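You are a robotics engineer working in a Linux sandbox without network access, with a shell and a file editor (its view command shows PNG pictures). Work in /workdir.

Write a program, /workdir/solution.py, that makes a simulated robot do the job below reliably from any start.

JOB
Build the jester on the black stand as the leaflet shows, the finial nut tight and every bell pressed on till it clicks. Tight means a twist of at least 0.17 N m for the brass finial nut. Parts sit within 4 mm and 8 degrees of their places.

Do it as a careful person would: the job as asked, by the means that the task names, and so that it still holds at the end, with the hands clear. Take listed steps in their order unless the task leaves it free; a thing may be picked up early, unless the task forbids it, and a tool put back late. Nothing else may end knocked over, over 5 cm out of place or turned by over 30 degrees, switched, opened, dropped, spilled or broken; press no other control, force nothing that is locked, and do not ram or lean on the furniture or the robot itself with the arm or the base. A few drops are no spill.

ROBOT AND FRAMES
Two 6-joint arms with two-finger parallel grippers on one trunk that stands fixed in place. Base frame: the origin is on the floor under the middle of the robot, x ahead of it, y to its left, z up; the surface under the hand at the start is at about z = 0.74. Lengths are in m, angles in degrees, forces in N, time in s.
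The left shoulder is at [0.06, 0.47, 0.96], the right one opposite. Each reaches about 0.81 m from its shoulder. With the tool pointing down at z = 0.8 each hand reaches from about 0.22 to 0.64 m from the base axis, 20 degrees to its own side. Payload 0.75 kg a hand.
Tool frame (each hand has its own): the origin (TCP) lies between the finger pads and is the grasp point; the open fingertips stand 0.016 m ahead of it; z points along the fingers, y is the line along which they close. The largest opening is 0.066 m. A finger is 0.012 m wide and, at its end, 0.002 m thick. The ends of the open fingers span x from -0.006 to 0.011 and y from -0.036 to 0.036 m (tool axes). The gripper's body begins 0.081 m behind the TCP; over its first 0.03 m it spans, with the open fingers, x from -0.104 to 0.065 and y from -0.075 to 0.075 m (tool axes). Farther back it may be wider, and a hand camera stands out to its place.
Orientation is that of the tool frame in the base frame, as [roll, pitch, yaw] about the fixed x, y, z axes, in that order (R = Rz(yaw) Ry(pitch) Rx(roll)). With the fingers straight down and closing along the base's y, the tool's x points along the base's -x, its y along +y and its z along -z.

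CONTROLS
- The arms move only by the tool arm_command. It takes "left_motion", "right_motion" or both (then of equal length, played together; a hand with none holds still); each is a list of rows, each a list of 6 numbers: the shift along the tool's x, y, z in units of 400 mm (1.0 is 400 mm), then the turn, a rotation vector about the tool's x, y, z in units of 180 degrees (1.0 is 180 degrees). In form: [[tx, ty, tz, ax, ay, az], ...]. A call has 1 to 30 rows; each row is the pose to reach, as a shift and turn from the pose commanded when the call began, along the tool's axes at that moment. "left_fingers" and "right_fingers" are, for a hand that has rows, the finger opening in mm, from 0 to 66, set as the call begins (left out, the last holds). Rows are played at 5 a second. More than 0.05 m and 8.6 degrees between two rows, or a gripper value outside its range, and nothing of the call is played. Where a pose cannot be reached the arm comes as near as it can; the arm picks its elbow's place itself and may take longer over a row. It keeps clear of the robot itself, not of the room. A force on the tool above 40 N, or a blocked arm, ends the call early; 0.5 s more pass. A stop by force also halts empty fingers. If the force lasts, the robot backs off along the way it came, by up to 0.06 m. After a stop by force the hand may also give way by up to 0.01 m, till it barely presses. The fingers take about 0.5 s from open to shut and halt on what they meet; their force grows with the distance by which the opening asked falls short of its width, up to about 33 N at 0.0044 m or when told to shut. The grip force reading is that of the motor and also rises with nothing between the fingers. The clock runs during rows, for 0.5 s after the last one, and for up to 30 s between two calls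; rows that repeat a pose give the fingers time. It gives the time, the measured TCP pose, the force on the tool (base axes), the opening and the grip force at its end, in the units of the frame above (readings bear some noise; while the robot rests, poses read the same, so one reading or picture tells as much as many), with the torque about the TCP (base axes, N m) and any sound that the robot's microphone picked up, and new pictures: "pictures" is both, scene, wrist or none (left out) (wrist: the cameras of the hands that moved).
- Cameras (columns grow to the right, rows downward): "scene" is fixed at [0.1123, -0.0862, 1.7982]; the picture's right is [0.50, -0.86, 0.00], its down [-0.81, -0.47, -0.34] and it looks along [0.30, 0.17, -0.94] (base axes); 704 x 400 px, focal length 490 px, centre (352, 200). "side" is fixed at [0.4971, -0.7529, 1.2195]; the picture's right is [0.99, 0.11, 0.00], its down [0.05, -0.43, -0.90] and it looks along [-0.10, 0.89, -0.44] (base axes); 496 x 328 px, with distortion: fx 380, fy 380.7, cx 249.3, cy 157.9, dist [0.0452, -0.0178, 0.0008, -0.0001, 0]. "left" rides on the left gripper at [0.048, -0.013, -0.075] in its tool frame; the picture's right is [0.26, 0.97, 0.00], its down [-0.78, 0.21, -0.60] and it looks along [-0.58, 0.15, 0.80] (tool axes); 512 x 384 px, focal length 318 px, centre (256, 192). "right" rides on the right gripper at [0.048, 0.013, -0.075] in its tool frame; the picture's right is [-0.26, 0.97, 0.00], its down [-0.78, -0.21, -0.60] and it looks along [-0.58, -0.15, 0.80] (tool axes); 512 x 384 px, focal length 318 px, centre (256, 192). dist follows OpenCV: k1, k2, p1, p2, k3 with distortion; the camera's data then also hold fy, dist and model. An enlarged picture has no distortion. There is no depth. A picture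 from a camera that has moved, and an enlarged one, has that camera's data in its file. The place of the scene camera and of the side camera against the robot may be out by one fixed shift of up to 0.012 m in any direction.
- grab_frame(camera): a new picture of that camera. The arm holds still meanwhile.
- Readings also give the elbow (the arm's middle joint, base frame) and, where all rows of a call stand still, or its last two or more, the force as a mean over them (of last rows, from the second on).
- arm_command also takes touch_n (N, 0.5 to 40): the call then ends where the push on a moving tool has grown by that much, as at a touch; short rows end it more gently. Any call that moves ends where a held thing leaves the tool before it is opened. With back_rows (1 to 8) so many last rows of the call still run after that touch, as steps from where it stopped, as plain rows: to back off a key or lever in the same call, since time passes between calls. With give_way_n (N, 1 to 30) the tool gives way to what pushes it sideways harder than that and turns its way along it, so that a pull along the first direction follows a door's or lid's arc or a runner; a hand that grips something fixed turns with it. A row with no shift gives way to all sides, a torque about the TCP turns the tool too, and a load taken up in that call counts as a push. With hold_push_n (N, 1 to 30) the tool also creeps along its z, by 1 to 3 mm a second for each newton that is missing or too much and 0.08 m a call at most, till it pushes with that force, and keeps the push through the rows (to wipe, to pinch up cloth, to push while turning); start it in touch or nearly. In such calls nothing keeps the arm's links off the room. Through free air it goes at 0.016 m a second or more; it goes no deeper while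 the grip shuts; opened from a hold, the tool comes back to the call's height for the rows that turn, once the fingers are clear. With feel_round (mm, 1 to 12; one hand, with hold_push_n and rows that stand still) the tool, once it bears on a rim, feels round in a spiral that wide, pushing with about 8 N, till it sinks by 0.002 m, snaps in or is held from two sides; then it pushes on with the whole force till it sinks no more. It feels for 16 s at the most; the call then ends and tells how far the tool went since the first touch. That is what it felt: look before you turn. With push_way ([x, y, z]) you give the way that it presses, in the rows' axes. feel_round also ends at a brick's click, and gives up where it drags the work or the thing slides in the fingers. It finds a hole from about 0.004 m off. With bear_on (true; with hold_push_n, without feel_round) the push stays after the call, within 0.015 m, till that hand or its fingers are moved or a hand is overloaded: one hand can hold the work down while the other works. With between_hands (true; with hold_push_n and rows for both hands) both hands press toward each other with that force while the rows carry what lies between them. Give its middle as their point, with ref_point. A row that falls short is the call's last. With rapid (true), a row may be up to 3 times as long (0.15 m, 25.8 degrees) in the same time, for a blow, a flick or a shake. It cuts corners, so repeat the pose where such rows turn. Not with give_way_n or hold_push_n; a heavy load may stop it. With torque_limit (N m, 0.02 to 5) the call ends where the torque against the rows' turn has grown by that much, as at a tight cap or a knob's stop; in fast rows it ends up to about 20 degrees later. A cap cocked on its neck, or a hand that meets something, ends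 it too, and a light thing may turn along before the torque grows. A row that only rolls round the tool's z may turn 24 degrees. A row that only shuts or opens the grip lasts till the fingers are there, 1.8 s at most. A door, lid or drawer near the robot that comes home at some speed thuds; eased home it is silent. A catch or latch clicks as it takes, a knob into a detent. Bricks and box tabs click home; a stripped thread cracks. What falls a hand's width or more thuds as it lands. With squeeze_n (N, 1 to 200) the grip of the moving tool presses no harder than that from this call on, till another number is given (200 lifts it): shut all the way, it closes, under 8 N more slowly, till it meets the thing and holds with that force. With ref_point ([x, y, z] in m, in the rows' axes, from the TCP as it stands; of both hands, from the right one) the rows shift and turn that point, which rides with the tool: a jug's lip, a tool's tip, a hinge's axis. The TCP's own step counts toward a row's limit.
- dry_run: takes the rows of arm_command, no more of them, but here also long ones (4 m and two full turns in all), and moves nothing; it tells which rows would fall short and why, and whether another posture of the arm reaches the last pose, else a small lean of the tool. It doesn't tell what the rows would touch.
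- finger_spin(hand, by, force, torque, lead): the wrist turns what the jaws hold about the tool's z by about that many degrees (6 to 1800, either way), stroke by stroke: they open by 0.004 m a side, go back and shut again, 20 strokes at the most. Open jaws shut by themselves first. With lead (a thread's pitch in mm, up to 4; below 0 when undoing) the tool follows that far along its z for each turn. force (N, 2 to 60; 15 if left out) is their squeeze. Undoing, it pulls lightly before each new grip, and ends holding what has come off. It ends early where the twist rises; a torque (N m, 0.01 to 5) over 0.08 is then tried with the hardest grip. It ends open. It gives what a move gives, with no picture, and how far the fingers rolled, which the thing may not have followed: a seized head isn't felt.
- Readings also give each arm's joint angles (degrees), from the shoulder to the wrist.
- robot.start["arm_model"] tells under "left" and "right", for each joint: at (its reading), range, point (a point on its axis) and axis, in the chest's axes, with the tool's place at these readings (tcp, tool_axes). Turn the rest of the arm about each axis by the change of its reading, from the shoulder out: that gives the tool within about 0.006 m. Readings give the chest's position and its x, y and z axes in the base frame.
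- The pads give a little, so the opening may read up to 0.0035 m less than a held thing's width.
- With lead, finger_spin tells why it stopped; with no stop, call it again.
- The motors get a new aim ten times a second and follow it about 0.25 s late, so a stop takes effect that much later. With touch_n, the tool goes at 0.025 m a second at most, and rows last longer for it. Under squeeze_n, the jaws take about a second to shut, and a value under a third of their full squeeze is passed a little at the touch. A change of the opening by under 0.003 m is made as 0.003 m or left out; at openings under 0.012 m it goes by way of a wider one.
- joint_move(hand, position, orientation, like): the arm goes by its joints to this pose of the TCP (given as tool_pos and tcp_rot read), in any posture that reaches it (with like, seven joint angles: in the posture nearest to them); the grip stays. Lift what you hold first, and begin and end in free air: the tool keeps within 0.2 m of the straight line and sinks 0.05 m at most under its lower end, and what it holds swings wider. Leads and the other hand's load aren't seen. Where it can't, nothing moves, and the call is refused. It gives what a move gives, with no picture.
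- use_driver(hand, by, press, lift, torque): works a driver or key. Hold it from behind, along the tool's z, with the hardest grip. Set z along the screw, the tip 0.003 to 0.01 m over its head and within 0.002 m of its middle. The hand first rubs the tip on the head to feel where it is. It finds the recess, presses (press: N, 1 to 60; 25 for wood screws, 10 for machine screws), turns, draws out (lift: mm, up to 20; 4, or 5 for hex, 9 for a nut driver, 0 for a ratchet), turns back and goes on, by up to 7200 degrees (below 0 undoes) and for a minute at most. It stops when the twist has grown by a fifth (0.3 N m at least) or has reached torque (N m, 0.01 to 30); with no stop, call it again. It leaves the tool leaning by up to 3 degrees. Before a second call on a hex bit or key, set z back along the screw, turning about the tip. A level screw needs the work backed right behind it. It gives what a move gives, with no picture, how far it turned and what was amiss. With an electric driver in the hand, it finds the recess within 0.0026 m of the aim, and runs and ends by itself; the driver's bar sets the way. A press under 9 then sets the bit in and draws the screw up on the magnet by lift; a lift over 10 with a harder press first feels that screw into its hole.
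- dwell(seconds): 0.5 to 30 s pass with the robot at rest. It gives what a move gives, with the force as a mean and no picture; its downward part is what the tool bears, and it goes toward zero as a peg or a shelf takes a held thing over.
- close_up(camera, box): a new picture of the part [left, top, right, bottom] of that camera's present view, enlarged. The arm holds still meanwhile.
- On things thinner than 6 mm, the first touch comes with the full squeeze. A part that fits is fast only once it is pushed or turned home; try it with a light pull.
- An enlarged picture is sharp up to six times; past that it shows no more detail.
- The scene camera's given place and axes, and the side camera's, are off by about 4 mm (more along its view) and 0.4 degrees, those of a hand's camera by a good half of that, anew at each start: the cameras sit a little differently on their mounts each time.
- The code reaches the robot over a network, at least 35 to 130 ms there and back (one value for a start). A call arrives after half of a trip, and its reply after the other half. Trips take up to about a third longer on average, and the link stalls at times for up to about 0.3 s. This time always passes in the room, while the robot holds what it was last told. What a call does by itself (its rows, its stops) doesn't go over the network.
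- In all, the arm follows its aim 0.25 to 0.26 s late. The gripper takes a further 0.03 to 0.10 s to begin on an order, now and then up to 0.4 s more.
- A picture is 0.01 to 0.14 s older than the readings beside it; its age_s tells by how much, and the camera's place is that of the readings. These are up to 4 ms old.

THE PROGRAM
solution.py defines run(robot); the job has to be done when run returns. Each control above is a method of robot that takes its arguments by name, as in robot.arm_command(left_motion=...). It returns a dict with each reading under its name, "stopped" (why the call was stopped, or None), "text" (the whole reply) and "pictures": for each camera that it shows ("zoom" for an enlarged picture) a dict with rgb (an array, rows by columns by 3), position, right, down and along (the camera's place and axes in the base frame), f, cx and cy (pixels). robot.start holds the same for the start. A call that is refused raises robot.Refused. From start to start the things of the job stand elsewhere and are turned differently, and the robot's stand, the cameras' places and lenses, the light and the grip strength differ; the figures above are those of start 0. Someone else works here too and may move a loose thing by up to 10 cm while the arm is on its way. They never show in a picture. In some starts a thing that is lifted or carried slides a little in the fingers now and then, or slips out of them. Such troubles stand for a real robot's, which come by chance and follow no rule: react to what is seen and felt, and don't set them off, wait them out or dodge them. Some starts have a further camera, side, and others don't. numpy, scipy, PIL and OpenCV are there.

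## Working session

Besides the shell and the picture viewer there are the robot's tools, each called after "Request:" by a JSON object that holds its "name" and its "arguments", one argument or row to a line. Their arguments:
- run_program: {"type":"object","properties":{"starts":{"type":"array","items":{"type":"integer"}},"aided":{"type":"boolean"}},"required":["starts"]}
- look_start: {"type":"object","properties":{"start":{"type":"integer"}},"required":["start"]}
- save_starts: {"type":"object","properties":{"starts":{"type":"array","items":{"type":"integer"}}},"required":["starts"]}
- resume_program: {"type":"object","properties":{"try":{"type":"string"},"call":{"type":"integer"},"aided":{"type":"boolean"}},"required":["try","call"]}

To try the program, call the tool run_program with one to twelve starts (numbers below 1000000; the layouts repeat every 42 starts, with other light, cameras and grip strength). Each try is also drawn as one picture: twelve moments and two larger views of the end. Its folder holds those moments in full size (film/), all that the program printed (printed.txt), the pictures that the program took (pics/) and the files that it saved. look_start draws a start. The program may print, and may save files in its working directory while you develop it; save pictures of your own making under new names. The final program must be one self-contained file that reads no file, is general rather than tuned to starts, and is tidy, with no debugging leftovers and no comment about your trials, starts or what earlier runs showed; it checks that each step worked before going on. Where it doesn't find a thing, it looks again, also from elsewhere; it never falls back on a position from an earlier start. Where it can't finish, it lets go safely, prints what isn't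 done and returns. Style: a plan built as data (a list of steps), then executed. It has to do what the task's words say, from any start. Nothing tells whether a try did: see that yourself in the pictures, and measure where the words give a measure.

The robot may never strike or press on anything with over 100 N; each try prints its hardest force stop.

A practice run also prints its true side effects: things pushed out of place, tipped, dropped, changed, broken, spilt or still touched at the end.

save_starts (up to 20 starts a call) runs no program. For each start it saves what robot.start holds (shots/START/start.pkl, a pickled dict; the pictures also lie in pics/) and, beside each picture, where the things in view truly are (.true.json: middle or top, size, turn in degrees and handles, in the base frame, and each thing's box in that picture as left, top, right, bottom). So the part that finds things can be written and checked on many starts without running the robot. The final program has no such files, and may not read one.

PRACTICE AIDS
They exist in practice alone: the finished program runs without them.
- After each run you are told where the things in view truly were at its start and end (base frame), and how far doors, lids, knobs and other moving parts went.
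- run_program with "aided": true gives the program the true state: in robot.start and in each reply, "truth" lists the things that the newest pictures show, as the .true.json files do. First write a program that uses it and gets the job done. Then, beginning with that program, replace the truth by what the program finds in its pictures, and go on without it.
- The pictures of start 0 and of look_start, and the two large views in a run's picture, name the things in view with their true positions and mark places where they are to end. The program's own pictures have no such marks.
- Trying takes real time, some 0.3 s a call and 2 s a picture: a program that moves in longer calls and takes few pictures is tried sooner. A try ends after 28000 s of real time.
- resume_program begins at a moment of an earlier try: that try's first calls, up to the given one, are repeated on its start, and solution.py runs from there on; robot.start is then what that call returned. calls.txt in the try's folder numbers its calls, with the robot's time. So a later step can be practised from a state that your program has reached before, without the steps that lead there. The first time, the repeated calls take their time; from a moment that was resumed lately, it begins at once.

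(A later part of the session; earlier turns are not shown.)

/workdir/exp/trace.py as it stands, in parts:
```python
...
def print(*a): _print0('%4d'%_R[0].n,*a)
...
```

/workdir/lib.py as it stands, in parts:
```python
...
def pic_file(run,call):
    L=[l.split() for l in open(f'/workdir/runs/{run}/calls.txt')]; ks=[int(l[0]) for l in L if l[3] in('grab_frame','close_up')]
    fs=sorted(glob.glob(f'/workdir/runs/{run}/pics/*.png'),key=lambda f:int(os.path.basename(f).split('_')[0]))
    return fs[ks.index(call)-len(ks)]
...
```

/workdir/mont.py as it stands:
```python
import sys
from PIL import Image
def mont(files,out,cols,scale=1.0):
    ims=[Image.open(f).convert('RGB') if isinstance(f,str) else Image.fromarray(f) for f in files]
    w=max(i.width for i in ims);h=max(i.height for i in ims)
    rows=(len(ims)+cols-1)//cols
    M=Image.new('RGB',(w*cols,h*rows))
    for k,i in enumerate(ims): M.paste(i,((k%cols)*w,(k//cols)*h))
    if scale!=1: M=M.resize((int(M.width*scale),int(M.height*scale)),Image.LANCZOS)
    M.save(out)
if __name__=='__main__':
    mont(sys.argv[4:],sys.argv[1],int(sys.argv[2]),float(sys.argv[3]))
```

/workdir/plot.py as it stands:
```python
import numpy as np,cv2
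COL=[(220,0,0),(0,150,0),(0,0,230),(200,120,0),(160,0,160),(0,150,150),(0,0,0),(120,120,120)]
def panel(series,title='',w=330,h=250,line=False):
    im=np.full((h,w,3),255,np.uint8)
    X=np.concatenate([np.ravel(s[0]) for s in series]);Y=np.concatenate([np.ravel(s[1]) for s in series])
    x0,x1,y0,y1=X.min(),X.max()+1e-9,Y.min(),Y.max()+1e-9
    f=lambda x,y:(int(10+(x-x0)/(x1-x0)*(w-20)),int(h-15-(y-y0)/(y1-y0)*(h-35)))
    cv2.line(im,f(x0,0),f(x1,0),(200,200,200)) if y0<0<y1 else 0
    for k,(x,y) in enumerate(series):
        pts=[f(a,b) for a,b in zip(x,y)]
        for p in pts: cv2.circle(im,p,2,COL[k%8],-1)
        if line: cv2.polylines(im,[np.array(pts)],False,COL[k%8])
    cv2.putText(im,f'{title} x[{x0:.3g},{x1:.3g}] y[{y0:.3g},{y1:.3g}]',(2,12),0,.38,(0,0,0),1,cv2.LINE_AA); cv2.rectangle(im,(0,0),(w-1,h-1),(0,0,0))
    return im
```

Request:
{"name": "run_program", "arguments": {
  "starts": [0,1,2,3,4,5,6,8],
  "aided": true
}}

```text
start 0: the program ran to its end; ended at 2832 s after 1469 calls; force stops 0; side effects: none; picture: runs/033_start0/film.png
truly, at the start (base frame, m): black jester stand middle [0.47, 0.14, 0.827], turned -45.0 degrees; purple ruff middle [0.542, 0.363, 0.757], turned -160.0 degrees; yellow frill middle [0.427, 0.505, 0.755], turned -90.0 degrees; masked jester head middle [0.375, 0.409, 0.777], turned 92.0 degrees; harlequin crown middle [0.38, 0.275, 0.76], turned -70.0 degrees; red horn middle [0.549, -0.268, 0.748], turned 179.0 degrees; green horn middle [0.539, -0.138, 0.796], turned 0.0 degrees; red horn middle [0.601, -0.224, 0.756], turned 68.0 degrees; green horn middle [0.627, -0.192, 0.754], turned -122.0 degrees; brass finial nut middle [0.328, 0.519, 0.762], turned 119.0 degrees; silver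 bell middle [0.34, 0.16, 0.76], turned -56.0 degrees; gold bell middle [0.34, -0.013, 0.759], turned 38.0 degrees; silver bell middle [0.303, 0.113, 0.76], turned 35.0 degrees; gold bell middle [0.404, -0.241, 0.759], turned 13.0 degrees; silver bell middle [0.303, -0.203, 0.76], turned 14.0 degrees; gold bell middle [0.305, 0.212, 0.759], turned -162.0 degrees
truly, at the end (base frame, m): black jester stand middle [0.468, 0.14, 0.827], turned -49.0 degrees; purple ruff middle [0.468, 0.14, 0.795], turned -139.0 degrees; yellow frill middle [0.468, 0.14, 0.809], turned -49.0 degrees; masked jester head middle [0.468, 0.14, 0.844], turned 41.0 degrees; harlequin crown middle [0.468, 0.14, 0.883], turned -50.0 degrees; red horn middle [0.499, 0.167, 0.917], turned 40.0 degrees; green horn middle [0.494, 0.109, 0.917], turned -50.0 degrees; red horn middle [0.437, 0.113, 0.917], turned -140.0 degrees; green horn middle [0.442, 0.171, 0.917], turned 130.0 degrees; brass finial nut middle [0.468, 0.14, 0.907], turned 48.0 degrees; silver bell middle [0.464, 0.083, 0.802], turned 13.0 degrees; gold bell middle [0.427, 0.188, 0.963], turned 64.0 degrees; silver bell middle [0.472, 0.196, 0.802], turned 31.0 degrees; gold bell middle [0.42, 0.099, 0.963], turned -53.0 degrees; silver bell middle [0.525, 0.136, 0.802], turned -11.0 degrees; gold bell middle [0.509, 0.092, 0.963], turned -80.0 degrees

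start 1: the program ran to its end; ended at 4363 s after 2480 calls; force stops 1, the hardest at 47 N; side effects: none; picture: runs/033_start1/film.png
truly, at the start (base frame, m): black jester stand middle [0.499, -0.028, 0.827], turned -167.0 degrees; purple ruff middle [0.548, 0.216, 0.757], turned 84.0 degrees; yellow frill middle [0.437, 0.401, 0.754], turned 81.0 degrees; masked jester head middle [0.323, 0.238, 0.777], turned 26.0 degrees; harlequin crown middle [0.38, 0.125, 0.76], turned -70.0 degrees; red horn middle [0.502, -0.1, 0.766], turned 149.0 degrees; green horn middle [0.631, -0.18, 0.761], turned 168.0 degrees; red horn middle [0.632, -0.136, 0.754], turned 102.0 degrees; green horn middle [0.663, -0.386, 0.747], turned 32.0 degrees; brass finial nut middle [0.312, 0.16, 0.762], turned -29.0 degrees; silver bell middle [0.335, 0.025, 0.76], turned 13.0 degrees; gold bell middle [0.399, -0.138, 0.759], turned -133.0 degrees; silver bell middle [0.326, -0.335, 0.76], turned -171.0 degrees; gold bell middle [0.321, -0.226, 0.759], turned 180.0 degrees; silver bell middle [0.446, -0.235, 0.76], turned -3.0 degrees; gold bell middle [0.468, -0.435, 0.748], turned -83.0 degrees
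truly, at the end (base frame, m): black jester stand middle [0.496, -0.033, 0.827], turned -168.0 degrees; purple ruff middle [0.496, -0.033, 0.795], turned 102.0 degrees; yellow frill middle [0.496, -0.033, 0.809], turned -78.0 degrees; masked jester head middle [0.496, -0.033, 0.844], turned 9.0 degrees; harlequin crown middle [0.496, -0.033, 0.883], turned -82.0 degrees; red horn middle [0.537, -0.027, 0.917], turned 8.0 degrees; green horn middle [0.502, -0.073, 0.917], turned -82.0 degrees; red horn middle [0.456, -0.039, 0.917], turned -172.0 degrees; green horn middle [0.49, 0.008, 0.917], turned 98.0 degrees; brass finial nut middle [0.496, -0.033, 0.907], turned -78.0 degrees; silver bell middle [0.466, -0.081, 0.802], turned -4.0 degrees; gold bell middle [0.399, -0.138, 0.759], turned -133.0 degrees; silver bell middle [0.527, 0.015, 0.802], turned -145.0 degrees; gold bell middle [0.589, -0.502, 0.749], turned 105.0 degrees; silver bell middle [0.448, -0.002, 0.802], turned 54.0 degrees; gold bell middle [0.438, -0.461, 0.749], turned 178.0 degrees

start 2: the program ran to its end; ended at 2047 s after 1029 calls; force stops 0; side effects: none; picture: runs/033_start2/film.png
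truly, at the start (base frame, m): black jester stand middle [0.52, 0.079, 0.827], turned -45.0 degrees; purple ruff middle [0.555, 0.302, 0.757], turned 171.0 degrees; yellow frill middle [0.484, 0.481, 0.755], turned -55.0 degrees; masked jester head middle [0.422, 0.353, 0.777], turned -178.0 degrees; harlequin crown middle [0.431, 0.215, 0.76], turned -70.0 degrees; red horn middle [0.668, -0.056, 0.754], turned 141.0 degrees; green horn middle [0.694, -0.179, 0.751], turned 82.0 degrees; red horn middle [0.66, -0.105, 0.756], turned 42.0 degrees; green horn middle [0.565, -0.415, 0.747], turned -121.0 degrees; brass finial nut middle [0.337, 0.491, 0.757], turned 28.0 degrees; silver bell middle [0.361, 0.051, 0.76], turned 48.0 degrees; gold bell middle [0.462, -0.298, 0.759], turned 2.0 degrees; silver bell middle [0.405, -0.1, 0.76], turned 52.0 degrees; gold bell middle [0.404, -0.282, 0.759], turned 112.0 degrees; silver bell middle [0.47, -0.054, 0.76], turned 141.0 degrees; gold bell middle [0.365, -0.254, 0.759], turned -80.0 degrees
truly, at the end (base frame, m): black jester stand middle [0.544, 0.08, 0.827], turned -60.0 degrees; purple ruff middle [0.544, 0.08, 0.795], turned -154.0 degrees; yellow frill middle [0.484, 0.481, 0.755], turned -55.0 degrees; masked jester head middle [0.422, 0.353, 0.777], turned -178.0 degrees; harlequin crown middle [0.333, 0.118, 0.757], turned -6.0 degrees; red horn middle [0.669, -0.056, 0.754], turned 141.0 degrees; green horn middle [0.694, -0.179, 0.751], turned 82.0 degrees; red horn middle [0.66, -0.105, 0.756], turned 42.0 degrees; green horn middle [0.565, -0.415, 0.747], turned -121.0 degrees; brass finial nut middle [0.337, 0.49, 0.757], turned 28.0 degrees; silver bell middle [0.362, 0.051, 0.76], turned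 48.0 degrees; gold bell middle [0.38, -0.018, 0.757], turned -115.0 degrees; silver bell middle [0.598, 0.061, 0.802], turned 15.0 degrees; gold bell middle [0.405, -0.282, 0.759], turned 112.0 degrees; silver bell middle [0.563, 0.134, 0.802], turned 108.0 degrees; gold bell middle [0.365, -0.254, 0.759], turned -80.0 degrees

start 3: the program ran to its end; ended at 3206 s after 1733 calls; force stops 0; side effects: none; picture: runs/033_start3/film.png
truly, at the start (base frame, m): black jester stand middle [0.419, 0.081, 0.827], turned -22.0 degrees; purple ruff middle [0.537, 0.295, 0.757], turned -126.0 degrees; yellow frill middle [0.35, 0.488, 0.755], turned -148.0 degrees; masked jester head middle [0.328, 0.31, 0.777], turned -19.0 degrees; harlequin crown middle [0.322, 0.225, 0.76], turned 176.0 degrees; red horn middle [0.513, -0.301, 0.752], turned -119.0 degrees; green horn middle [0.59, -0.295, 0.752], turned -52.0 degrees; red horn middle [0.586, -0.026, 0.756], turned -145.0 degrees; green horn middle [0.589, -0.097, 0.756], turned 23.0 degrees; brass finial nut middle [0.426, 0.295, 0.762], turned 96.0 degrees; silver bell middle [0.378, -0.035, 0.76], turned -79.0 degrees; gold bell middle [0.438, -0.259, 0.759], turned 37.0 degrees; silver bell middle [0.424, -0.034, 0.76], turned -8.0 degrees; gold bell middle [0.34, -0.336, 0.748], turned 0.0 degrees; silver bell middle [0.324, -0.088, 0.76], turned 106.0 degrees; gold bell middle [0.297, 0.039, 0.759], turned -172.0 degrees
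truly, at the end (base frame, m): black jester stand middle [0.416, 0.089, 0.827], turned -48.0 degrees; purple ruff middle [0.416, 0.089, 0.795], turned -138.0 degrees; yellow frill middle [0.416, 0.089, 0.809], turned -138.0 degrees; masked jester head middle [0.416, 0.09, 0.844], turned -48.0 degrees; harlequin crown middle [0.416, 0.09, 0.883], turned 132.0 degrees; red horn middle [0.352, -0.072, 0.757], turned 144.0 degrees; green horn middle [0.59, -0.295, 0.752], turned -52.0 degrees; red horn middle [0.362, 0.452, 0.756], turned -136.0 degrees; green horn middle [0.589, -0.097, 0.756], turned 24.0 degrees; brass finial nut middle [0.416, 0.089, 0.907], turned 44.0 degrees; silver bell middle [0.359, 0.092, 0.802], turned -83.0 degrees; gold bell middle [0.438, -0.259, 0.759], turned 37.0 degrees; silver bell middle [0.419, 0.146, 0.802], turned -69.0 degrees; gold bell middle [0.34, -0.336, 0.748], turned 0.0 degrees; silver bell middle [0.473, 0.086, 0.802], turned 59.0 degrees; gold bell middle [0.297, 0.039, 0.759], turned -172.0 degrees

start 4: the program ran to its end; ended at 3929 s after 2047 calls; force stops 0; side effects: js horn2 is still touched; picture: runs/033_start4/film.png
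truly, at the start (base frame, m): black jester stand middle [0.41, -0.09, 0.827], turned 170.0 degrees; purple ruff middle [0.562, 0.233, 0.757], turned -180.0 degrees; yellow frill middle [0.427, 0.271, 0.755], turned -80.0 degrees; masked jester head middle [0.32, 0.192, 0.777], turned 75.0 degrees; harlequin crown middle [0.336, 0.073, 0.76], turned -150.0 degrees; red horn middle [0.585, -0.313, 0.756], turned 154.0 degrees; green horn middle [0.522, -0.343, 0.796], turned 0.0 degrees; red horn middle [0.568, -0.037, 0.756], turned 143.0 degrees; green horn middle [0.58, -0.364, 0.756], turned -12.0 degrees; brass finial nut middle [0.481, 0.127, 0.762], turned -133.0 degrees; silver bell middle [0.324, -0.458, 0.76], turned -81.0 degrees; gold bell middle [0.438, -0.458, 0.759], turned -74.0 degrees; silver bell middle [0.422, -0.286, 0.76], turned -145.0 degrees; gold bell middle [0.283, -0.26, 0.759], turned 27.0 degrees; silver bell middle [0.299, -0.117, 0.76], turned -126.0 degrees; gold bell middle [0.356, -0.345, 0.759], turned -6.0 degrees
truly, at the end (base frame, m): black jester stand middle [0.406, -0.105, 0.827], turned 100.0 degrees; purple ruff middle [0.406, -0.105, 0.795], turned 100.0 degrees; yellow frill middle [0.406, -0.105, 0.809], turned -82.0 degrees; masked jester head middle [0.406, -0.105, 0.844], turned -171.0 degrees; harlequin crown middle [0.406, -0.105, 0.883], turned 99.0 degrees; red horn middle [0.335, 0.028, 0.756], turned -75.0 degrees; green horn middle [0.522, -0.343, 0.796], turned 0.0 degrees; red horn middle [0.281, -0.625, 1.061], turned -37.0 degrees; green horn middle [0.58, -0.365, 0.756], turned -12.0 degrees; brass finial nut middle [0.406, -0.105, 0.907], turned 98.0 degrees; silver bell middle [0.439, -0.058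, 0.802], turned -174.0 degrees; gold bell middle [0.438, -0.459, 0.759], turned -74.0 degrees; silver bell middle [0.373, -0.151, 0.802], turned 179.0 degrees; gold bell middle [0.283, -0.26, 0.759], turned 27.0 degrees; silver bell middle [0.359, -0.072, 0.802], turned 107.0 degrees; gold bell middle [0.356, -0.345, 0.759], turned -6.0 degrees

start 5: the program ran to its end; ended at 3684 s after 1909 calls; force stops 1, the hardest at 51 N; side effects: none; picture: runs/033_start5/film.png
truly, at the start (base frame, m): black jester stand middle [0.449, 0.115, 0.827], turned 138.0 degrees; purple ruff middle [0.51, 0.401, 0.757], turned -177.0 degrees; yellow frill middle [0.479, 0.547, 0.753], turned 69.0 degrees; masked jester head middle [0.342, 0.324, 0.777], turned 138.0 degrees; harlequin crown middle [0.297, 0.128, 0.76], turned 163.0 degrees; red horn middle [0.575, 0.046, 0.756], turned 64.0 degrees; green horn middle [0.646, -0.252, 0.747], turned 29.0 degrees; red horn middle [0.592, -0.106, 0.761], turned -102.0 degrees; green horn middle [0.579, -0.153, 0.756], turned -30.0 degrees; brass finial nut middle [0.292, 0.447, 0.762], turned -26.0 degrees; silver bell middle [0.394, -0.242, 0.76], turned 31.0 degrees; gold bell middle [0.291, -0.253, 0.759], turned -25.0 degrees; silver bell middle [0.359, -0.332, 0.75], turned -118.0 degrees; gold bell middle [0.489, -0.272, 0.751], turned 44.0 degrees; silver bell middle [0.349, -0.116, 0.76], turned 78.0 degrees; gold bell middle [0.302, -0.083, 0.759], turned 72.0 degrees
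truly, at the end (base frame, m): black jester stand middle [0.44, 0.117, 0.827], turned 126.0 degrees; purple ruff middle [0.44, 0.117, 0.795], turned 36.0 degrees; yellow frill middle [0.44, 0.117, 0.809], turned -54.0 degrees; masked jester head middle [0.44, 0.117, 0.844], turned 126.0 degrees; harlequin crown middle [0.44, 0.117, 0.883], turned 125.0 degrees; red horn middle [0.417, 0.15, 0.917], turned 125.0 degrees; green horn middle [0.474, 0.14, 0.917], turned 35.0 degrees; red horn middle [0.464, 0.084, 0.917], turned -55.0 degrees; green horn middle [0.407, 0.093, 0.917], turned -145.0 degrees; brass finial nut middle [0.44, 0.117, 0.907], turned -94.0 degrees; silver bell middle [0.449, 0.173, 0.802], turned -97.0 degrees; gold bell middle [0.477, 0.065, 0.963], turned -116.0 degrees; silver bell middle [0.384, 0.125, 0.802], turned -115.0 degrees; gold bell middle [0.388, 0.081, 0.963], turned 24.0 degrees; silver bell middle [0.431, 0.06, 0.802], turned 113.0 degrees; gold bell middle [0.493, 0.152, 0.963], turned 112.0 degrees

start 6: the program ran to its end; ended at 3431 s after 1894 calls; force stops 0; side effects: none; picture: runs/033_start6/film.png
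truly, at the start (base frame, m): black jester stand middle [0.38, 0.08, 0.827], turned 90.0 degrees; purple ruff middle [0.507, 0.289, 0.757], turned 73.0 degrees; yellow frill middle [0.42, 0.436, 0.755], turned -79.0 degrees; masked jester head middle [0.29, 0.356, 0.777], turned -2.0 degrees; harlequin crown middle [0.365, 0.235, 0.76], turned -69.0 degrees; red horn middle [0.585, 0.113, 0.756], turned 145.0 degrees; green horn middle [0.604, -0.244, 0.756], turned -28.0 degrees; red horn middle [0.597, -0.117, 0.756], turned -64.0 degrees; green horn middle [0.547, 0.054, 0.756], turned 8.0 degrees; brass finial nut middle [0.294, 0.18, 0.762], turned 112.0 degrees; silver bell middle [0.476, 0.039, 0.76], turned -90.0 degrees; gold bell middle [0.372, -0.123, 0.759], turned -107.0 degrees; silver bell middle [0.407, -0.035, 0.76], turned -52.0 degrees; gold bell middle [0.362, -0.086, 0.759], turned 140.0 degrees; silver bell middle [0.295, -0.234, 0.76], turned -59.0 degrees; gold bell middle [0.369, -0.325, 0.75], turned 33.0 degrees
truly, at the end (base frame, m): black jester stand middle [0.375, 0.077, 0.827], turned 48.0 degrees; purple ruff middle [0.375, 0.077, 0.795], turned -42.0 degrees; yellow frill middle [0.375, 0.077, 0.809], turned 137.0 degrees; masked jester head middle [0.375, 0.077, 0.844], turned -132.0 degrees; harlequin crown middle [0.375, 0.077, 0.883], turned 138.0 degrees; red horn middle [0.329, 0.443, 0.756], turned -106.0 degrees; green horn middle [0.604, -0.244, 0.756], turned -28.0 degrees; red horn middle [0.334, 0.231, 0.756], turned -74.0 degrees; green horn middle [0.547, 0.054, 0.756], turned 8.0 degrees; brass finial nut middle [0.375, 0.077, 0.907], turned 49.0 degrees; silver bell middle [0.373, 0.134, 0.802], turned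 -58.0 degrees; gold bell middle [0.371, -0.123, 0.759], turned -107.0 degrees; silver bell middle [0.432, 0.079, 0.802], turned -111.0 degrees; gold bell middle [0.362, -0.086, 0.759], turned 140.0 degrees; silver bell middle [0.378, 0.02, 0.802], turned -176.0 degrees; gold bell middle [0.369, -0.325, 0.75], turned 33.0 degrees

start 8: the program ran to its end; ended at 2991 s after 1555 calls; force stops 0; side effects: none; picture: runs/033_start8/film.png
truly, at the start (base frame, m): black jester stand middle [0.458, -0.024, 0.827], turned -71.0 degrees; purple ruff middle [0.58, 0.301, 0.757], turned 91.0 degrees; yellow frill middle [0.441, 0.396, 0.755], turned -170.0 degrees; masked jester head middle [0.339, 0.279, 0.777], turned 137.0 degrees; harlequin crown middle [0.38, 0.151, 0.76], turned -73.0 degrees; red horn middle [0.574, -0.15, 0.756], turned 166.0 degrees; green horn middle [0.515, -0.357, 0.771], turned 121.0 degrees; red horn middle [0.58, -0.258, 0.756], turned 171.0 degrees; green horn middle [0.61, -0.068, 0.753], turned 137.0 degrees; brass finial nut middle [0.312, 0.365, 0.762], turned -147.0 degrees; silver bell middle [0.329, 0.08, 0.76], turned -78.0 degrees; gold bell middle [0.424, -0.185, 0.759], turned -175.0 degrees; silver bell middle [0.378, -0.38, 0.76], turned 30.0 degrees; gold bell middle [0.282, -0.202, 0.759], turned -30.0 degrees; silver bell middle [0.406, -0.31, 0.76], turned 69.0 degrees; gold bell middle [0.386, -0.152, 0.759], turned 109.0 degrees
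truly, at the end (base frame, m): black jester stand middle [0.46, -0.027, 0.827], turned -74.0 degrees; purple ruff middle [0.46, -0.026, 0.795], turned 106.0 degrees; yellow frill middle [0.46, -0.027, 0.809], turned -164.0 degrees; masked jester head middle [0.46, -0.027, 0.844], turned 108.0 degrees; harlequin crown middle [0.46, -0.027, 0.883], turned 18.0 degrees; red horn middle [0.473, -0.066, 0.917], turned -72.0 degrees; green horn middle [0.499, -0.014, 0.917], turned 18.0 degrees; red horn middle [0.448, 0.011, 0.917], turned 108.0 degrees; green horn middle [0.662, -0.055, 0.747], turned 31.0 degrees; brass finial nut middle [0.46, -0.027, 0.907], turned -96.0 degrees; silver bell middle [0.433, -0.076, 0.802], turned -94.0 degrees; gold bell middle [0.424, -0.185, 0.759], turned -175.0 degrees; silver bell middle [0.488, 0.023, 0.802], turned -119.0 degrees; gold bell middle [0.282, -0.202, 0.759], turned -30.0 degrees; silver bell middle [0.51, -0.054, 0.802], turned 34.0 degrees; gold bell middle [0.386, -0.152, 0.759], turned 109.0 degrees
```

```bash
cd /workdir; cat > sum.sh <<'EOF'
for d in "$@"; do echo "== $d"; grep "Setb\|END\|Trace\|Error\|Not done\|tight with\|thud\|crack\|left the" $d/log.txt | cut -c1-130; done
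EOF
sh sum.sh $(ls -d runs/*/ | tail -8); awk 'NR%8==1||NR%8==2' /tmp/mem.log | cut -c1-90 | head -24
```

```text
== runs/033_start0/
 314 Setback: the silver bell has moved
 330 Setback: the silver bell is not where it was
 823 The nut is tight with 0.25 N m
1469 END real 3263 cpu 170
== runs/033_start1/
 424 Setback: the frill jams
 549 Setback: the head is not made out in the fingers
 596 Setback: the head is not made out in the fingers
 827 Setback: the crown does not go on
1378 Setback: the nut does not get tight
1576 Setback: the nut does not get tight
1783 Setback: the nut does not get tight
1957 The nut is tight with 0.23 N m
2456 Setback: the right arm was stopped: stopped in row 2 (right hand): the force on the tool passed its limit at 47 N (the readin
2461 Setback: there is no way to set the gold bell down
2466 Setback: there is no way to set the gold bell down
2471 Setback: there is no way to set the gold bell down
2480 Setback: the gold bell is not where it was
2480 END real 6395 cpu 186
== runs/033_start2/
 313 Setback: the silver bell is not where it was
 421 Setback: the right arm does not reach there
 457 Setback: the silver bell has moved
 592 Setback: the fingers do not get round the silver bell
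 717 Setback: the silver bell does not click
 875 Setback: the left arm was stopped: stopped in row 25 (left hand): the arm was blocked (hand on something outside); the comman
1022 Setback: the silver bell does not come to lie handily
1029 Not done: press the silver bells on the ruff
1029 Not done: put the frill on the post
1029 Not done: put the head on the post
1029 Not done: put the crown on the post
1029 Not done: set the nut on the thread
1029 Not done: screw the nut tight
1029 Not done: stand the horns in the crown
1029 Not done: press the gold bells on the horns
1029 END real 2115 cpu 133
== runs/033_start3/
 734 The nut is tight with 0.22 N m
 883 Setback: the red horn does not go on
 917 Setback: the fingers do not get round the red horn
1057 Setback: the red horn does not go on
1314 Setback: the red horn does not go on
1456 Setback: the red horn does not go on
1600 Setback: the red horn does not go on
1727 Setback: the red horn does not come to lie handily
1733 Not done: stand the horns in the crown
1733 Not done: press the gold bells on the horns
1733 END real 4170 cpu 243
== runs/033_start4/
 448 Setback: the head is not made out in the fingers
 858 The nut is tight with 0.21 N m
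1007 Setback: the red horn does not go on
1200 Setback: the red horn does not go on
1358 Setback: the red horn does not go on
1522 Setback: the red horn does not go on
1670 Setback: the red horn does not go on
1835 Setback: the red horn does not go on
2029 Setback: the red horn does not go on
2034 Setback: there is no way to set the red horn down
2039 Setback: there is no way to set the red horn down
2044 Setback: there is no way to set the red horn down
2047 Not done: stand the horns in the crown
2047 Not done: press the gold bells on the horns
2047 END real 5282 cpu 215
== runs/033_start5/
 196 Setback: the right arm was stopped: stopped in row 3 (right hand): the force on the tool passed its limit at 51 N (the readin
 265 Setback: the right arm does not reach there
 883 Setback: the nut does not go on
1143 The nut is tight with 0.25 N m
1335 Setback: the fingers do not get round the green horn
1367 Setback: the green horn is not made out in the fingers
1909 END real 4597 cpu 216
== runs/033_start6/
 333 Setback: the left arm does not reach there
 563 Setback: the fingers do not get round the crown
 840 The nut is tight with 0.27 N m
 970 Setback: the red horn does not come to lie handily
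1139 Setback: the red horn does not go on
1268 Setback: the red horn does not come to lie handily
1427 Setback: the red horn does not go on
1556 Setback: the red horn does not come to lie handily
1759 Setback: the red horn does not go on
1888 Setback: the red horn does not come to lie handily
1894 Not done: stand the horns in the crown
1894 Not done: press the gold bells on the horns
1894 END real 4028 cpu 259
== runs/033_start8/
 306 Setback: the fingers do not get round the silver bell
 458 Setback: the head is not made out in the fingers
 908 The nut is tight with 0.19 N m
1144 Setback: the red horn does not go on
1269 Setback: the left arm does not reach there
1274 Setback: there is no way to set the red horn down
1279 Setback: there is no way to set the red horn down
1284 Setback: there is no way to set the red horn down
1391 Setback: the red horn is not where it was
1514    >> 1514 stopped in row 8 (right hand): the held thing left the tool; the commanded pose is now the measured one
1514 Setback: the right arm was stopped: stopped in row 8 (right hand): the held thing left the tool; the commanded pose is now th
1517 Setback: the green horn is not where it was
1543 Setback: neither hand can get hold of the green horn
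1555 Setback: neither hand can get hold of the green horn
1555 END real 3781 cpu 161
Mem:            3984         345        3588          13         277        3639
 09:54:08 up  5:00,  0 users,  load average: 0.19, 0.42, 0.35
Mem:            3984        1784        1974          13         456        2200
 10:02:08 up  5:08,  0 users,  load average: 0.39, 0.93, 0.72
Mem:            3984        1846        1898          13         474        2138
 10:10:09 up  5:16,  0 users,  load average: 0.32, 0.58, 0.65
Mem:            3984        1859        1884          13         480        2125
 10:18:09 up  5:24,  0 users,  load average: 0.39, 0.48, 0.57
Mem:            3984        1868        2011          13         346        2116
 10:26:09 up  5:32,  0 users,  load average: 0.71, 0.45, 0.48
Mem:            3984        1698        2114          13         415        2286
 10:34:09 up  5:40,  0 users,  load average: 0.34, 0.56, 0.56
Mem:            3984        1718        2102          13         408        2266
 10:42:09 up  5:48,  0 users,  load average: 0.38, 0.37, 0.45
Mem:            3984        1486        2299          13         445        2498
 10:50:09 up  5:56,  0 users,  load average: 0.92, 0.63, 0.54
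Mem:            3984        1306        2501          13         424        2678
 10:58:09 up  6:04,  0 users,  load average: 0.20, 0.37, 0.45
Mem:            3984         916        3017          13         298        3067
 11:06:09 up  6:12,  0 users,  load average: 0.25, 0.29, 0.38
Mem:            3984         741        3237          13         253        3243
 11:14:09 up  6:20,  0 users,  load average: 0.05, 0.13, 0.26
Mem:            3984         731        3274          13         205        3253
 11:22:09 up  6:28,  0 users,  load average: 0.13, 0.05, 0.15
```

View /workdir/runs/033_start0/film.png

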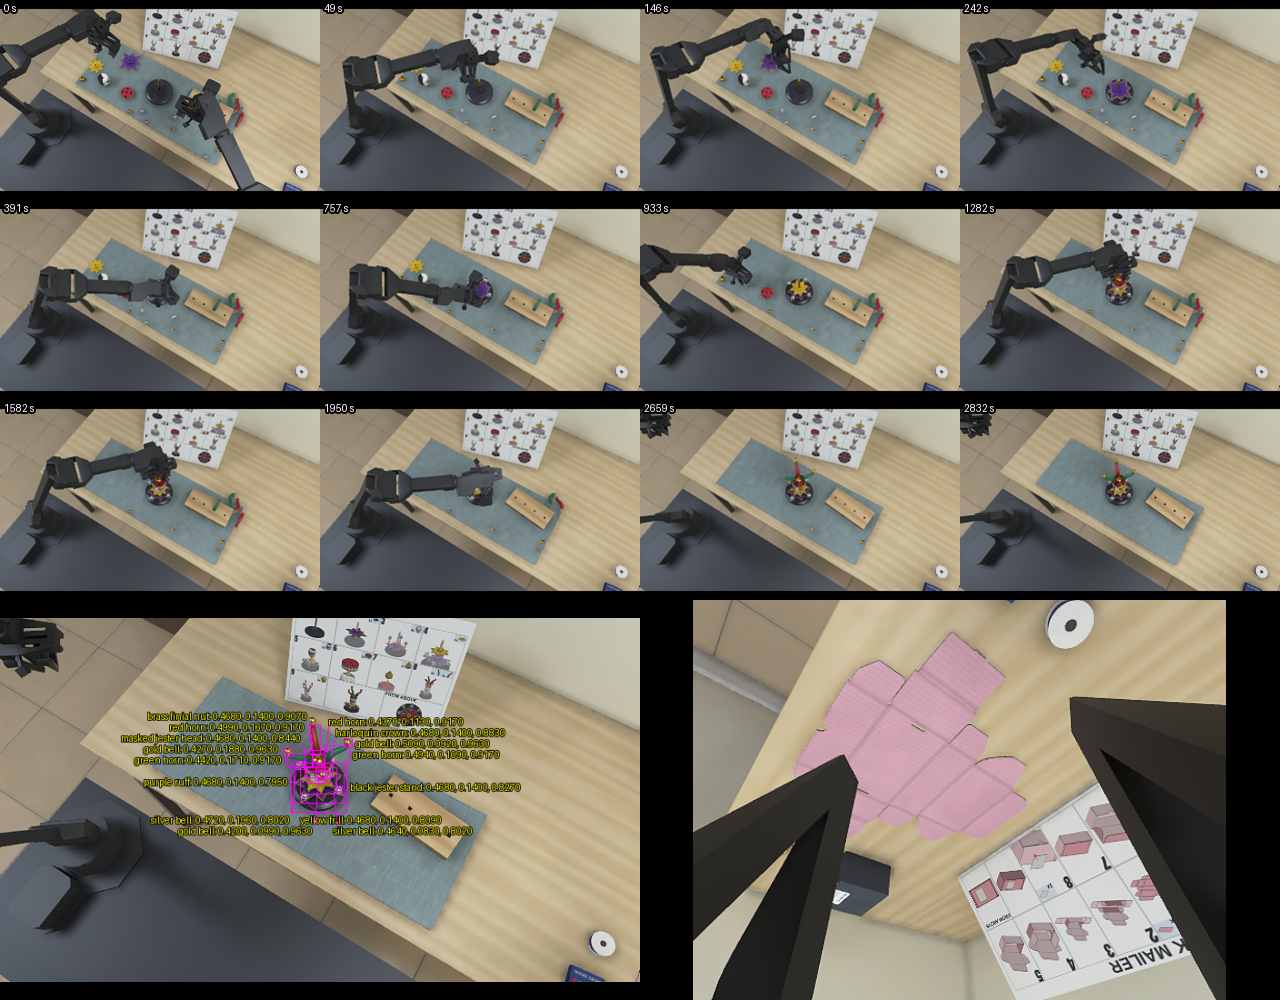

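```bash
cd /workdir && for n in 0 1 3 4 5 6 8; do echo "== $n"; grep "stroke\|twists" runs/033_start$n/log.txt | cut -c1-150 | awk '/stroke/{k++; if(k<=1)print; l=$0; next} {print l; print; k=0}' | head -12; done
```

```text
== 0
 672    stroke 180 lean 0 h 6.32 tw 0.01 0.03 [-0.0 -0.3 0.3] [477.3 128.1 900.4]
 799    stroke 180 lean 0 h 0.01 tw 0.06 0.07 [-0.5 -1.1 0.5] [474.9 128.0 894.1]
 823    twists over 0.04: -1 10 9 12 16 13 18 20 20 17 15 24 31 25
== 1
 983    stroke 97 lean 30 h 6.62 tw 0.20 0.19 [0.2 -0.1 -0.4] [501.4 -32.9 900.4]
1224    stroke 97 lean 30 h 0.42 tw 0.26 0.19 [0.8 -0.8 0.8] [501.8 -32.0 894.2]
1378    twists over 0.20: -7 12 13 9 8 11 9 8 -11 13 12 17 10 16 6 5 7 -5 12 8 6 8 9 3 1 5 2 -1 7 4 4 0 12 8 7 14 10 11 9 9 14 6 4 6 9 7 -4 -4 8 1 2 7
1404    stroke 97 lean 30 h 0.32 tw 0.23 0.17 [0.2 -0.2 0.4] [501.5 -33.7 894.0]
1422    stroke 97 lean 30 h 0.53 tw 0.21 0.05 [0.0 -0.5 -1.0] [501.4 -33.4 894.3]
1576    twists over 0.23: -3 16 13 5 -0 7 5 6 -10 9 0 -1 4 4 -3 -1 -6 8 6 1 -0 -1 -1 0 -4 -2 2 2 -5 -7 3 -10 8 13 5 10 8 10 3 3 6 5 3 2 -2 -14 -4 0 2 
1606    stroke 97 lean 23 h 0.49 tw 0.19 0.12 [0.1 -0.0 2.2] [500.8 -35.1 894.3]
1627    stroke 97 lean 23 h 0.51 tw 0.21 0.15 [-0.0 -0.7 -0.5] [500.9 -34.8 894.3]
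1783    twists over 0.21: -2 17 15 19 19 15 16 8 2 7 3 -7 4 -2 -3 3 -0 0 4 -8 -3 8 5 1 -11 -4 -2 1 -5 -2 -26 16 17 14 22 21 15 11 9 0 -6 -1 5 8 3 5 -2
1812    stroke 97 lean 23 h 0.64 tw 0.08 0.12 [-0.4 -0.5 0.7] [500.1 -35.3 894.3]
1842    stroke 97 lean 23 h 0.73 tw 0.10 0.05 [-0.0 -0.7 -0.7] [500.3 -35.0 894.3]
1957    twists over 0.14: -16 12 13 13 14 19 21 26 21 13 11 8 9 7 8 5 7 8 0 3 7 6 7 5 -2 13 4 5 8 4 -26 4 8 15 17 16 25 21 22 16 14 11 11 8 -7 12 12 9
== 3
 595    stroke 180 lean 0 h 6.09 tw -0.03 0.07 [-1.2 -0.8 -1.6] [413.4 71.9 900.4]
 697    stroke 180 lean 0 h 0.06 tw 0.04 0.10 [-1.0 -1.1 -0.2] [410.5 77.4 894.4]
 734    twists over 0.05: -5 8 11 11 12 15 20 18 19 22 22 21 21 14 7 14 12 13 12 15 14 14 9 11 12 13 13 18 15 17
== 4
 675    stroke 180 lean 0 h 6.41 tw 0.04 0.04 [-0.2 -1.7 0.0] [414.5 -81.4 900.3]
 820    stroke 180 lean 0 h 0.54 tw 0.09 0.09 [-1.1 -0.7 -1.2] [412.3 -91.7 894.4]
 858    twists over 0.07: -1 10 14 19 22 20 19 23 17 10 15 18 18 19 20 12 16 15 12 19 16 20 23 19 21 20 19 20 17 16
== 5
 983    stroke 180 lean 0 h 6.09 tw -0.00 0.04 [-0.3 0.1 -1.2] [438.9 118.1 900.2]
1105    stroke 180 lean 0 h 0.31 tw 0.02 0.06 [-2.1 -1.1 1.1] [436.1 119.4 894.5]
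1143    twists over 0.04: -4 9 10 13 16 16 19 17 16 10 16 15 19 22 24 25 23 27 22 14 21 17 18 12 10 10 11 16 21 19
== 6
 702    stroke 180 lean 0 h 6.31 tw 0.03 0.07 [0.3 0.1 -0.4] [388.1 76.5 900.2]
 822    stroke 180 lean 0 h 0.36 tw 0.09 0.10 [1.4 1.3 -2.0] [384.3 74.4 894.3]
 840    twists over 0.04: -1 18 18 19 24 26 21 26 27 27 25
== 8
 683    stroke 135 lean 23 h 6.10 tw 0.12 0.15 [-1.4 0.6 -2.9] [451.4 -37.0 900.2]
 870    stroke 135 lean 23 h -0.00 tw 0.25 0.12 [2.4 -1.3 0.8] [455.3 -37.2 894.1]
 908    twists over 0.15: 8 10 9 11 13 14 15 15 14 18 19 18 18 -1 10 19 8 11 13 6 8 5 7 14 16 17 19 16 22 15
```

```bash
cd /workdir && ls runs/033_start4/pics | sed -n 400,410p; cat > p6.py <<'EOF'
from lib import *
run=sys.argv[1]; lo,hi=map(int,sys.argv[2:4])
L=[l.split() for l in open(f'/workdir/runs/{run}/calls.txt')]; ks=[int(l[0]) for l in L if l[3] in('close_up',) and lo<=int(l[0])<=hi]
print(ks); mont([pic_file(run,k) for k in ks],'v/a.png',6,0.5)
EOF
python3 p6.py 033_start4 660 880; grep "^8[2-5][0-9]" runs/033_start4/arms.txt | cut -c1-140
```

```text
1929_zoom.png
1932_left.json
1932_left.png
1933_zoom.json
1933_zoom.png
1939_right.json
1939_right.png
1940_zoom.json
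1940_zoom.png
1943_right.json
1943_right.png
[663, 669, 679, 691, 700, 708, 717, 726, 735, 743, 753, 762, 770, 782, 794, 805, 816, 824, 865, 869, 874, 878]
820 r q [46.92 32.39 70.56 1.11 76.02 91.27] tip [408.8 -90.1 897.7] F [0.1 -1.5 0.7] w 24.5
821 r q [46.93 32.38 70.60 1.11 75.99 91.28] tip [408.7 -90.1 897.6] F [-2.1 -2.0 -1.8] w 34.7
822 r q [46.89 32.44 70.20 1.31 76.32 -88.70] tip [413.6 -94.0 899.0] F [-0.7 -0.2 -1.5] w 34.7
823 r q [46.89 32.45 70.20 1.31 76.33 -88.90] tip [413.6 -94.0 899.0] F [-2.2 -2.9 -1.2] w 34.7
825 r q [46.65 32.05 71.07 1.52 75.56 -89.09] tip [413.8 -95.6 898.1] F [1.8 1.9 2.6] w 34.7
826 r q [46.73 32.29 70.74 1.20 75.64 -88.74] tip [414.9 -95.2 897.6] F [1.9 2.7 2.4] w 34.7
827 r q [46.73 32.26 70.79 1.20 75.62 -88.84] tip [414.8 -95.3 897.6] F [1.4 1.7 -0.0] w 24.1
828 r q [46.77 32.09 71.16 1.10 75.32 -88.68] tip [414.5 -95.7 897.2] F [-0.7 -0.7 7.1] w 24.1
829 r q [46.78 32.25 70.89 1.09 75.63 -88.27] tip [414.4 -95.6 897.2] F [-5.3 -7.5 5.7] w 24.1
830 r q [46.75 32.24 70.91 1.16 75.58 -86.82] tip [414.4 -95.7 897.2] F [3.1 3.5 8.7] w 24.1
831 r q [46.77 32.28 70.84 1.14 75.68 -85.29] tip [414.3 -95.8 897.2] F [-0.2 -1.0 6.7] w 24.1
832 r q [46.78 32.26 70.88 1.11 75.64 -83.98] tip [414.2 -95.8 897.2] F [0.4 -1.0 7.1] w 24.1
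833 r q [46.75 32.23 70.93 1.18 75.58 -82.52] tip [414.1 -95.8 897.2] F [-0.4 -1.3 7.5] w 24.1
834 r q [46.76 32.28 70.85 1.16 75.68 -81.11] tip [414.1 -95.9 897.1] F [3.7 2.8 8.7] w 24.1
835 r q [46.78 32.28 70.86 1.13 75.64 -79.68] tip [414.0 -95.9 897.1] F [4.8 3.1 8.8] w 24.1
836 r q [46.73 32.22 71.00 1.20 75.51 -78.14] tip [413.9 -96.1 896.9] F [4.2 3.1 7.8] w 24.1
837 r q [46.77 32.29 70.93 1.07 75.59 -75.98] tip [414.0 -96.3 896.7] F [-2.9 -4.3 5.3] w 24.1
838 r q [46.72 32.26 70.99 1.15 75.51 -74.94] tip [414.0 -96.4 896.6] F [0.0 -2.7 4.9] w 23.8
839 r q [46.72 32.31 70.92 1.14 75.60 -73.44] tip [413.9 -96.5 896.6] F [0.4 -0.1 6.5] w 23.8
840 r q [46.74 32.30 70.97 1.11 75.54 -71.82] tip [413.8 -96.5 896.5] F [-1.3 -2.0 5.3] w 23.8
841 r q [46.72 32.31 70.95 1.21 75.58 -70.36] tip [413.5 -96.4 896.4] F [-1.4 -1.8 5.0] w 23.8
842 r q [46.75 32.29 70.98 1.18 75.54 -69.13] tip [413.4 -96.4 896.4] F [0.9 -1.2 5.8] w 23.8
843 r q [46.78 32.26 71.02 1.23 75.44 -67.11] tip [413.1 -96.0 896.4] F [-1.9 -4.0 4.4] w 23.8
844 r q [46.85 32.33 70.93 1.11 75.48 -65.81] tip [413.0 -95.7 896.3] F [3.0 3.0 8.3] w 23.8
845 r q [46.84 32.30 70.99 1.18 75.40 -64.63] tip [412.9 -95.5 896.3] F [1.0 1.6 7.5] w 23.8
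846 r q [46.86 32.44 70.76 1.14 75.67 -62.90] tip [412.8 -95.6 896.3] F [-4.1 -5.7 4.6] w 23.8
847 r q [46.81 32.40 70.83 1.20 75.56 -61.47] tip [412.9 -95.7 896.2] F [-0.3 -2.0 6.0] w 23.8
848 r q [46.79 32.44 70.76 1.22 75.65 -60.00] tip [412.9 -95.9 896.2] F [2.8 0.6 8.0] w 23.8
849 r q [46.78 32.41 70.84 1.19 75.58 -58.60] tip [412.9 -96.1 896.1] F [1.8 0.2 7.6] w 23.8
850 r q [46.75 32.42 70.82 1.22 75.65 -57.34] tip [412.8 -96.3 896.2] F [-4.0 -6.1 6.3] w 23.8
851 r q [46.79 32.42 70.81 1.10 75.67 -55.67] tip [412.8 -96.5 896.2] F [-1.4 -2.1 3.8] w 23.4
852 r q [46.82 32.40 70.86 1.07 75.61 -54.04] tip [412.6 -96.4 896.1] F [-4.1 -5.0 4.1] w 23.8
853 r q [46.82 32.45 70.79 1.10 75.70 -52.64] tip [412.4 -96.3 896.1] F [-2.9 -3.6 4.2] w 23.8
854 r q [46.81 32.42 70.86 1.15 75.57 -51.26] tip [412.3 -96.1 896.0] F [0.4 -0.2 5.1] w 23.4
855 r q [46.81 32.46 70.78 1.18 75.64 -49.57] tip [412.2 -96.0 896.0] F [-0.2 -1.2 5.5] w 23.4
856 r q [46.82 32.44 70.83 1.15 75.58 -47.85] tip [412.1 -96.0 895.9] F [-0.7 -1.2 6.6] w 23.8
857 r q [46.80 32.46 70.79 1.19 75.65 -46.38] tip [412.0 -96.1 896.0] F [-0.5 -0.7 4.9] w 23.8
858 r q [46.79 32.43 70.79 1.19 75.67 -46.39] tip [412.0 -96.2 896.2] F [3.0 4.0 3.0] w 23.8
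859 r q [46.79 32.43 70.79 1.19 75.67 -46.39] tip [412.0 -96.2 896.2] F [3.0 3.4 0.6] w 33.6
```

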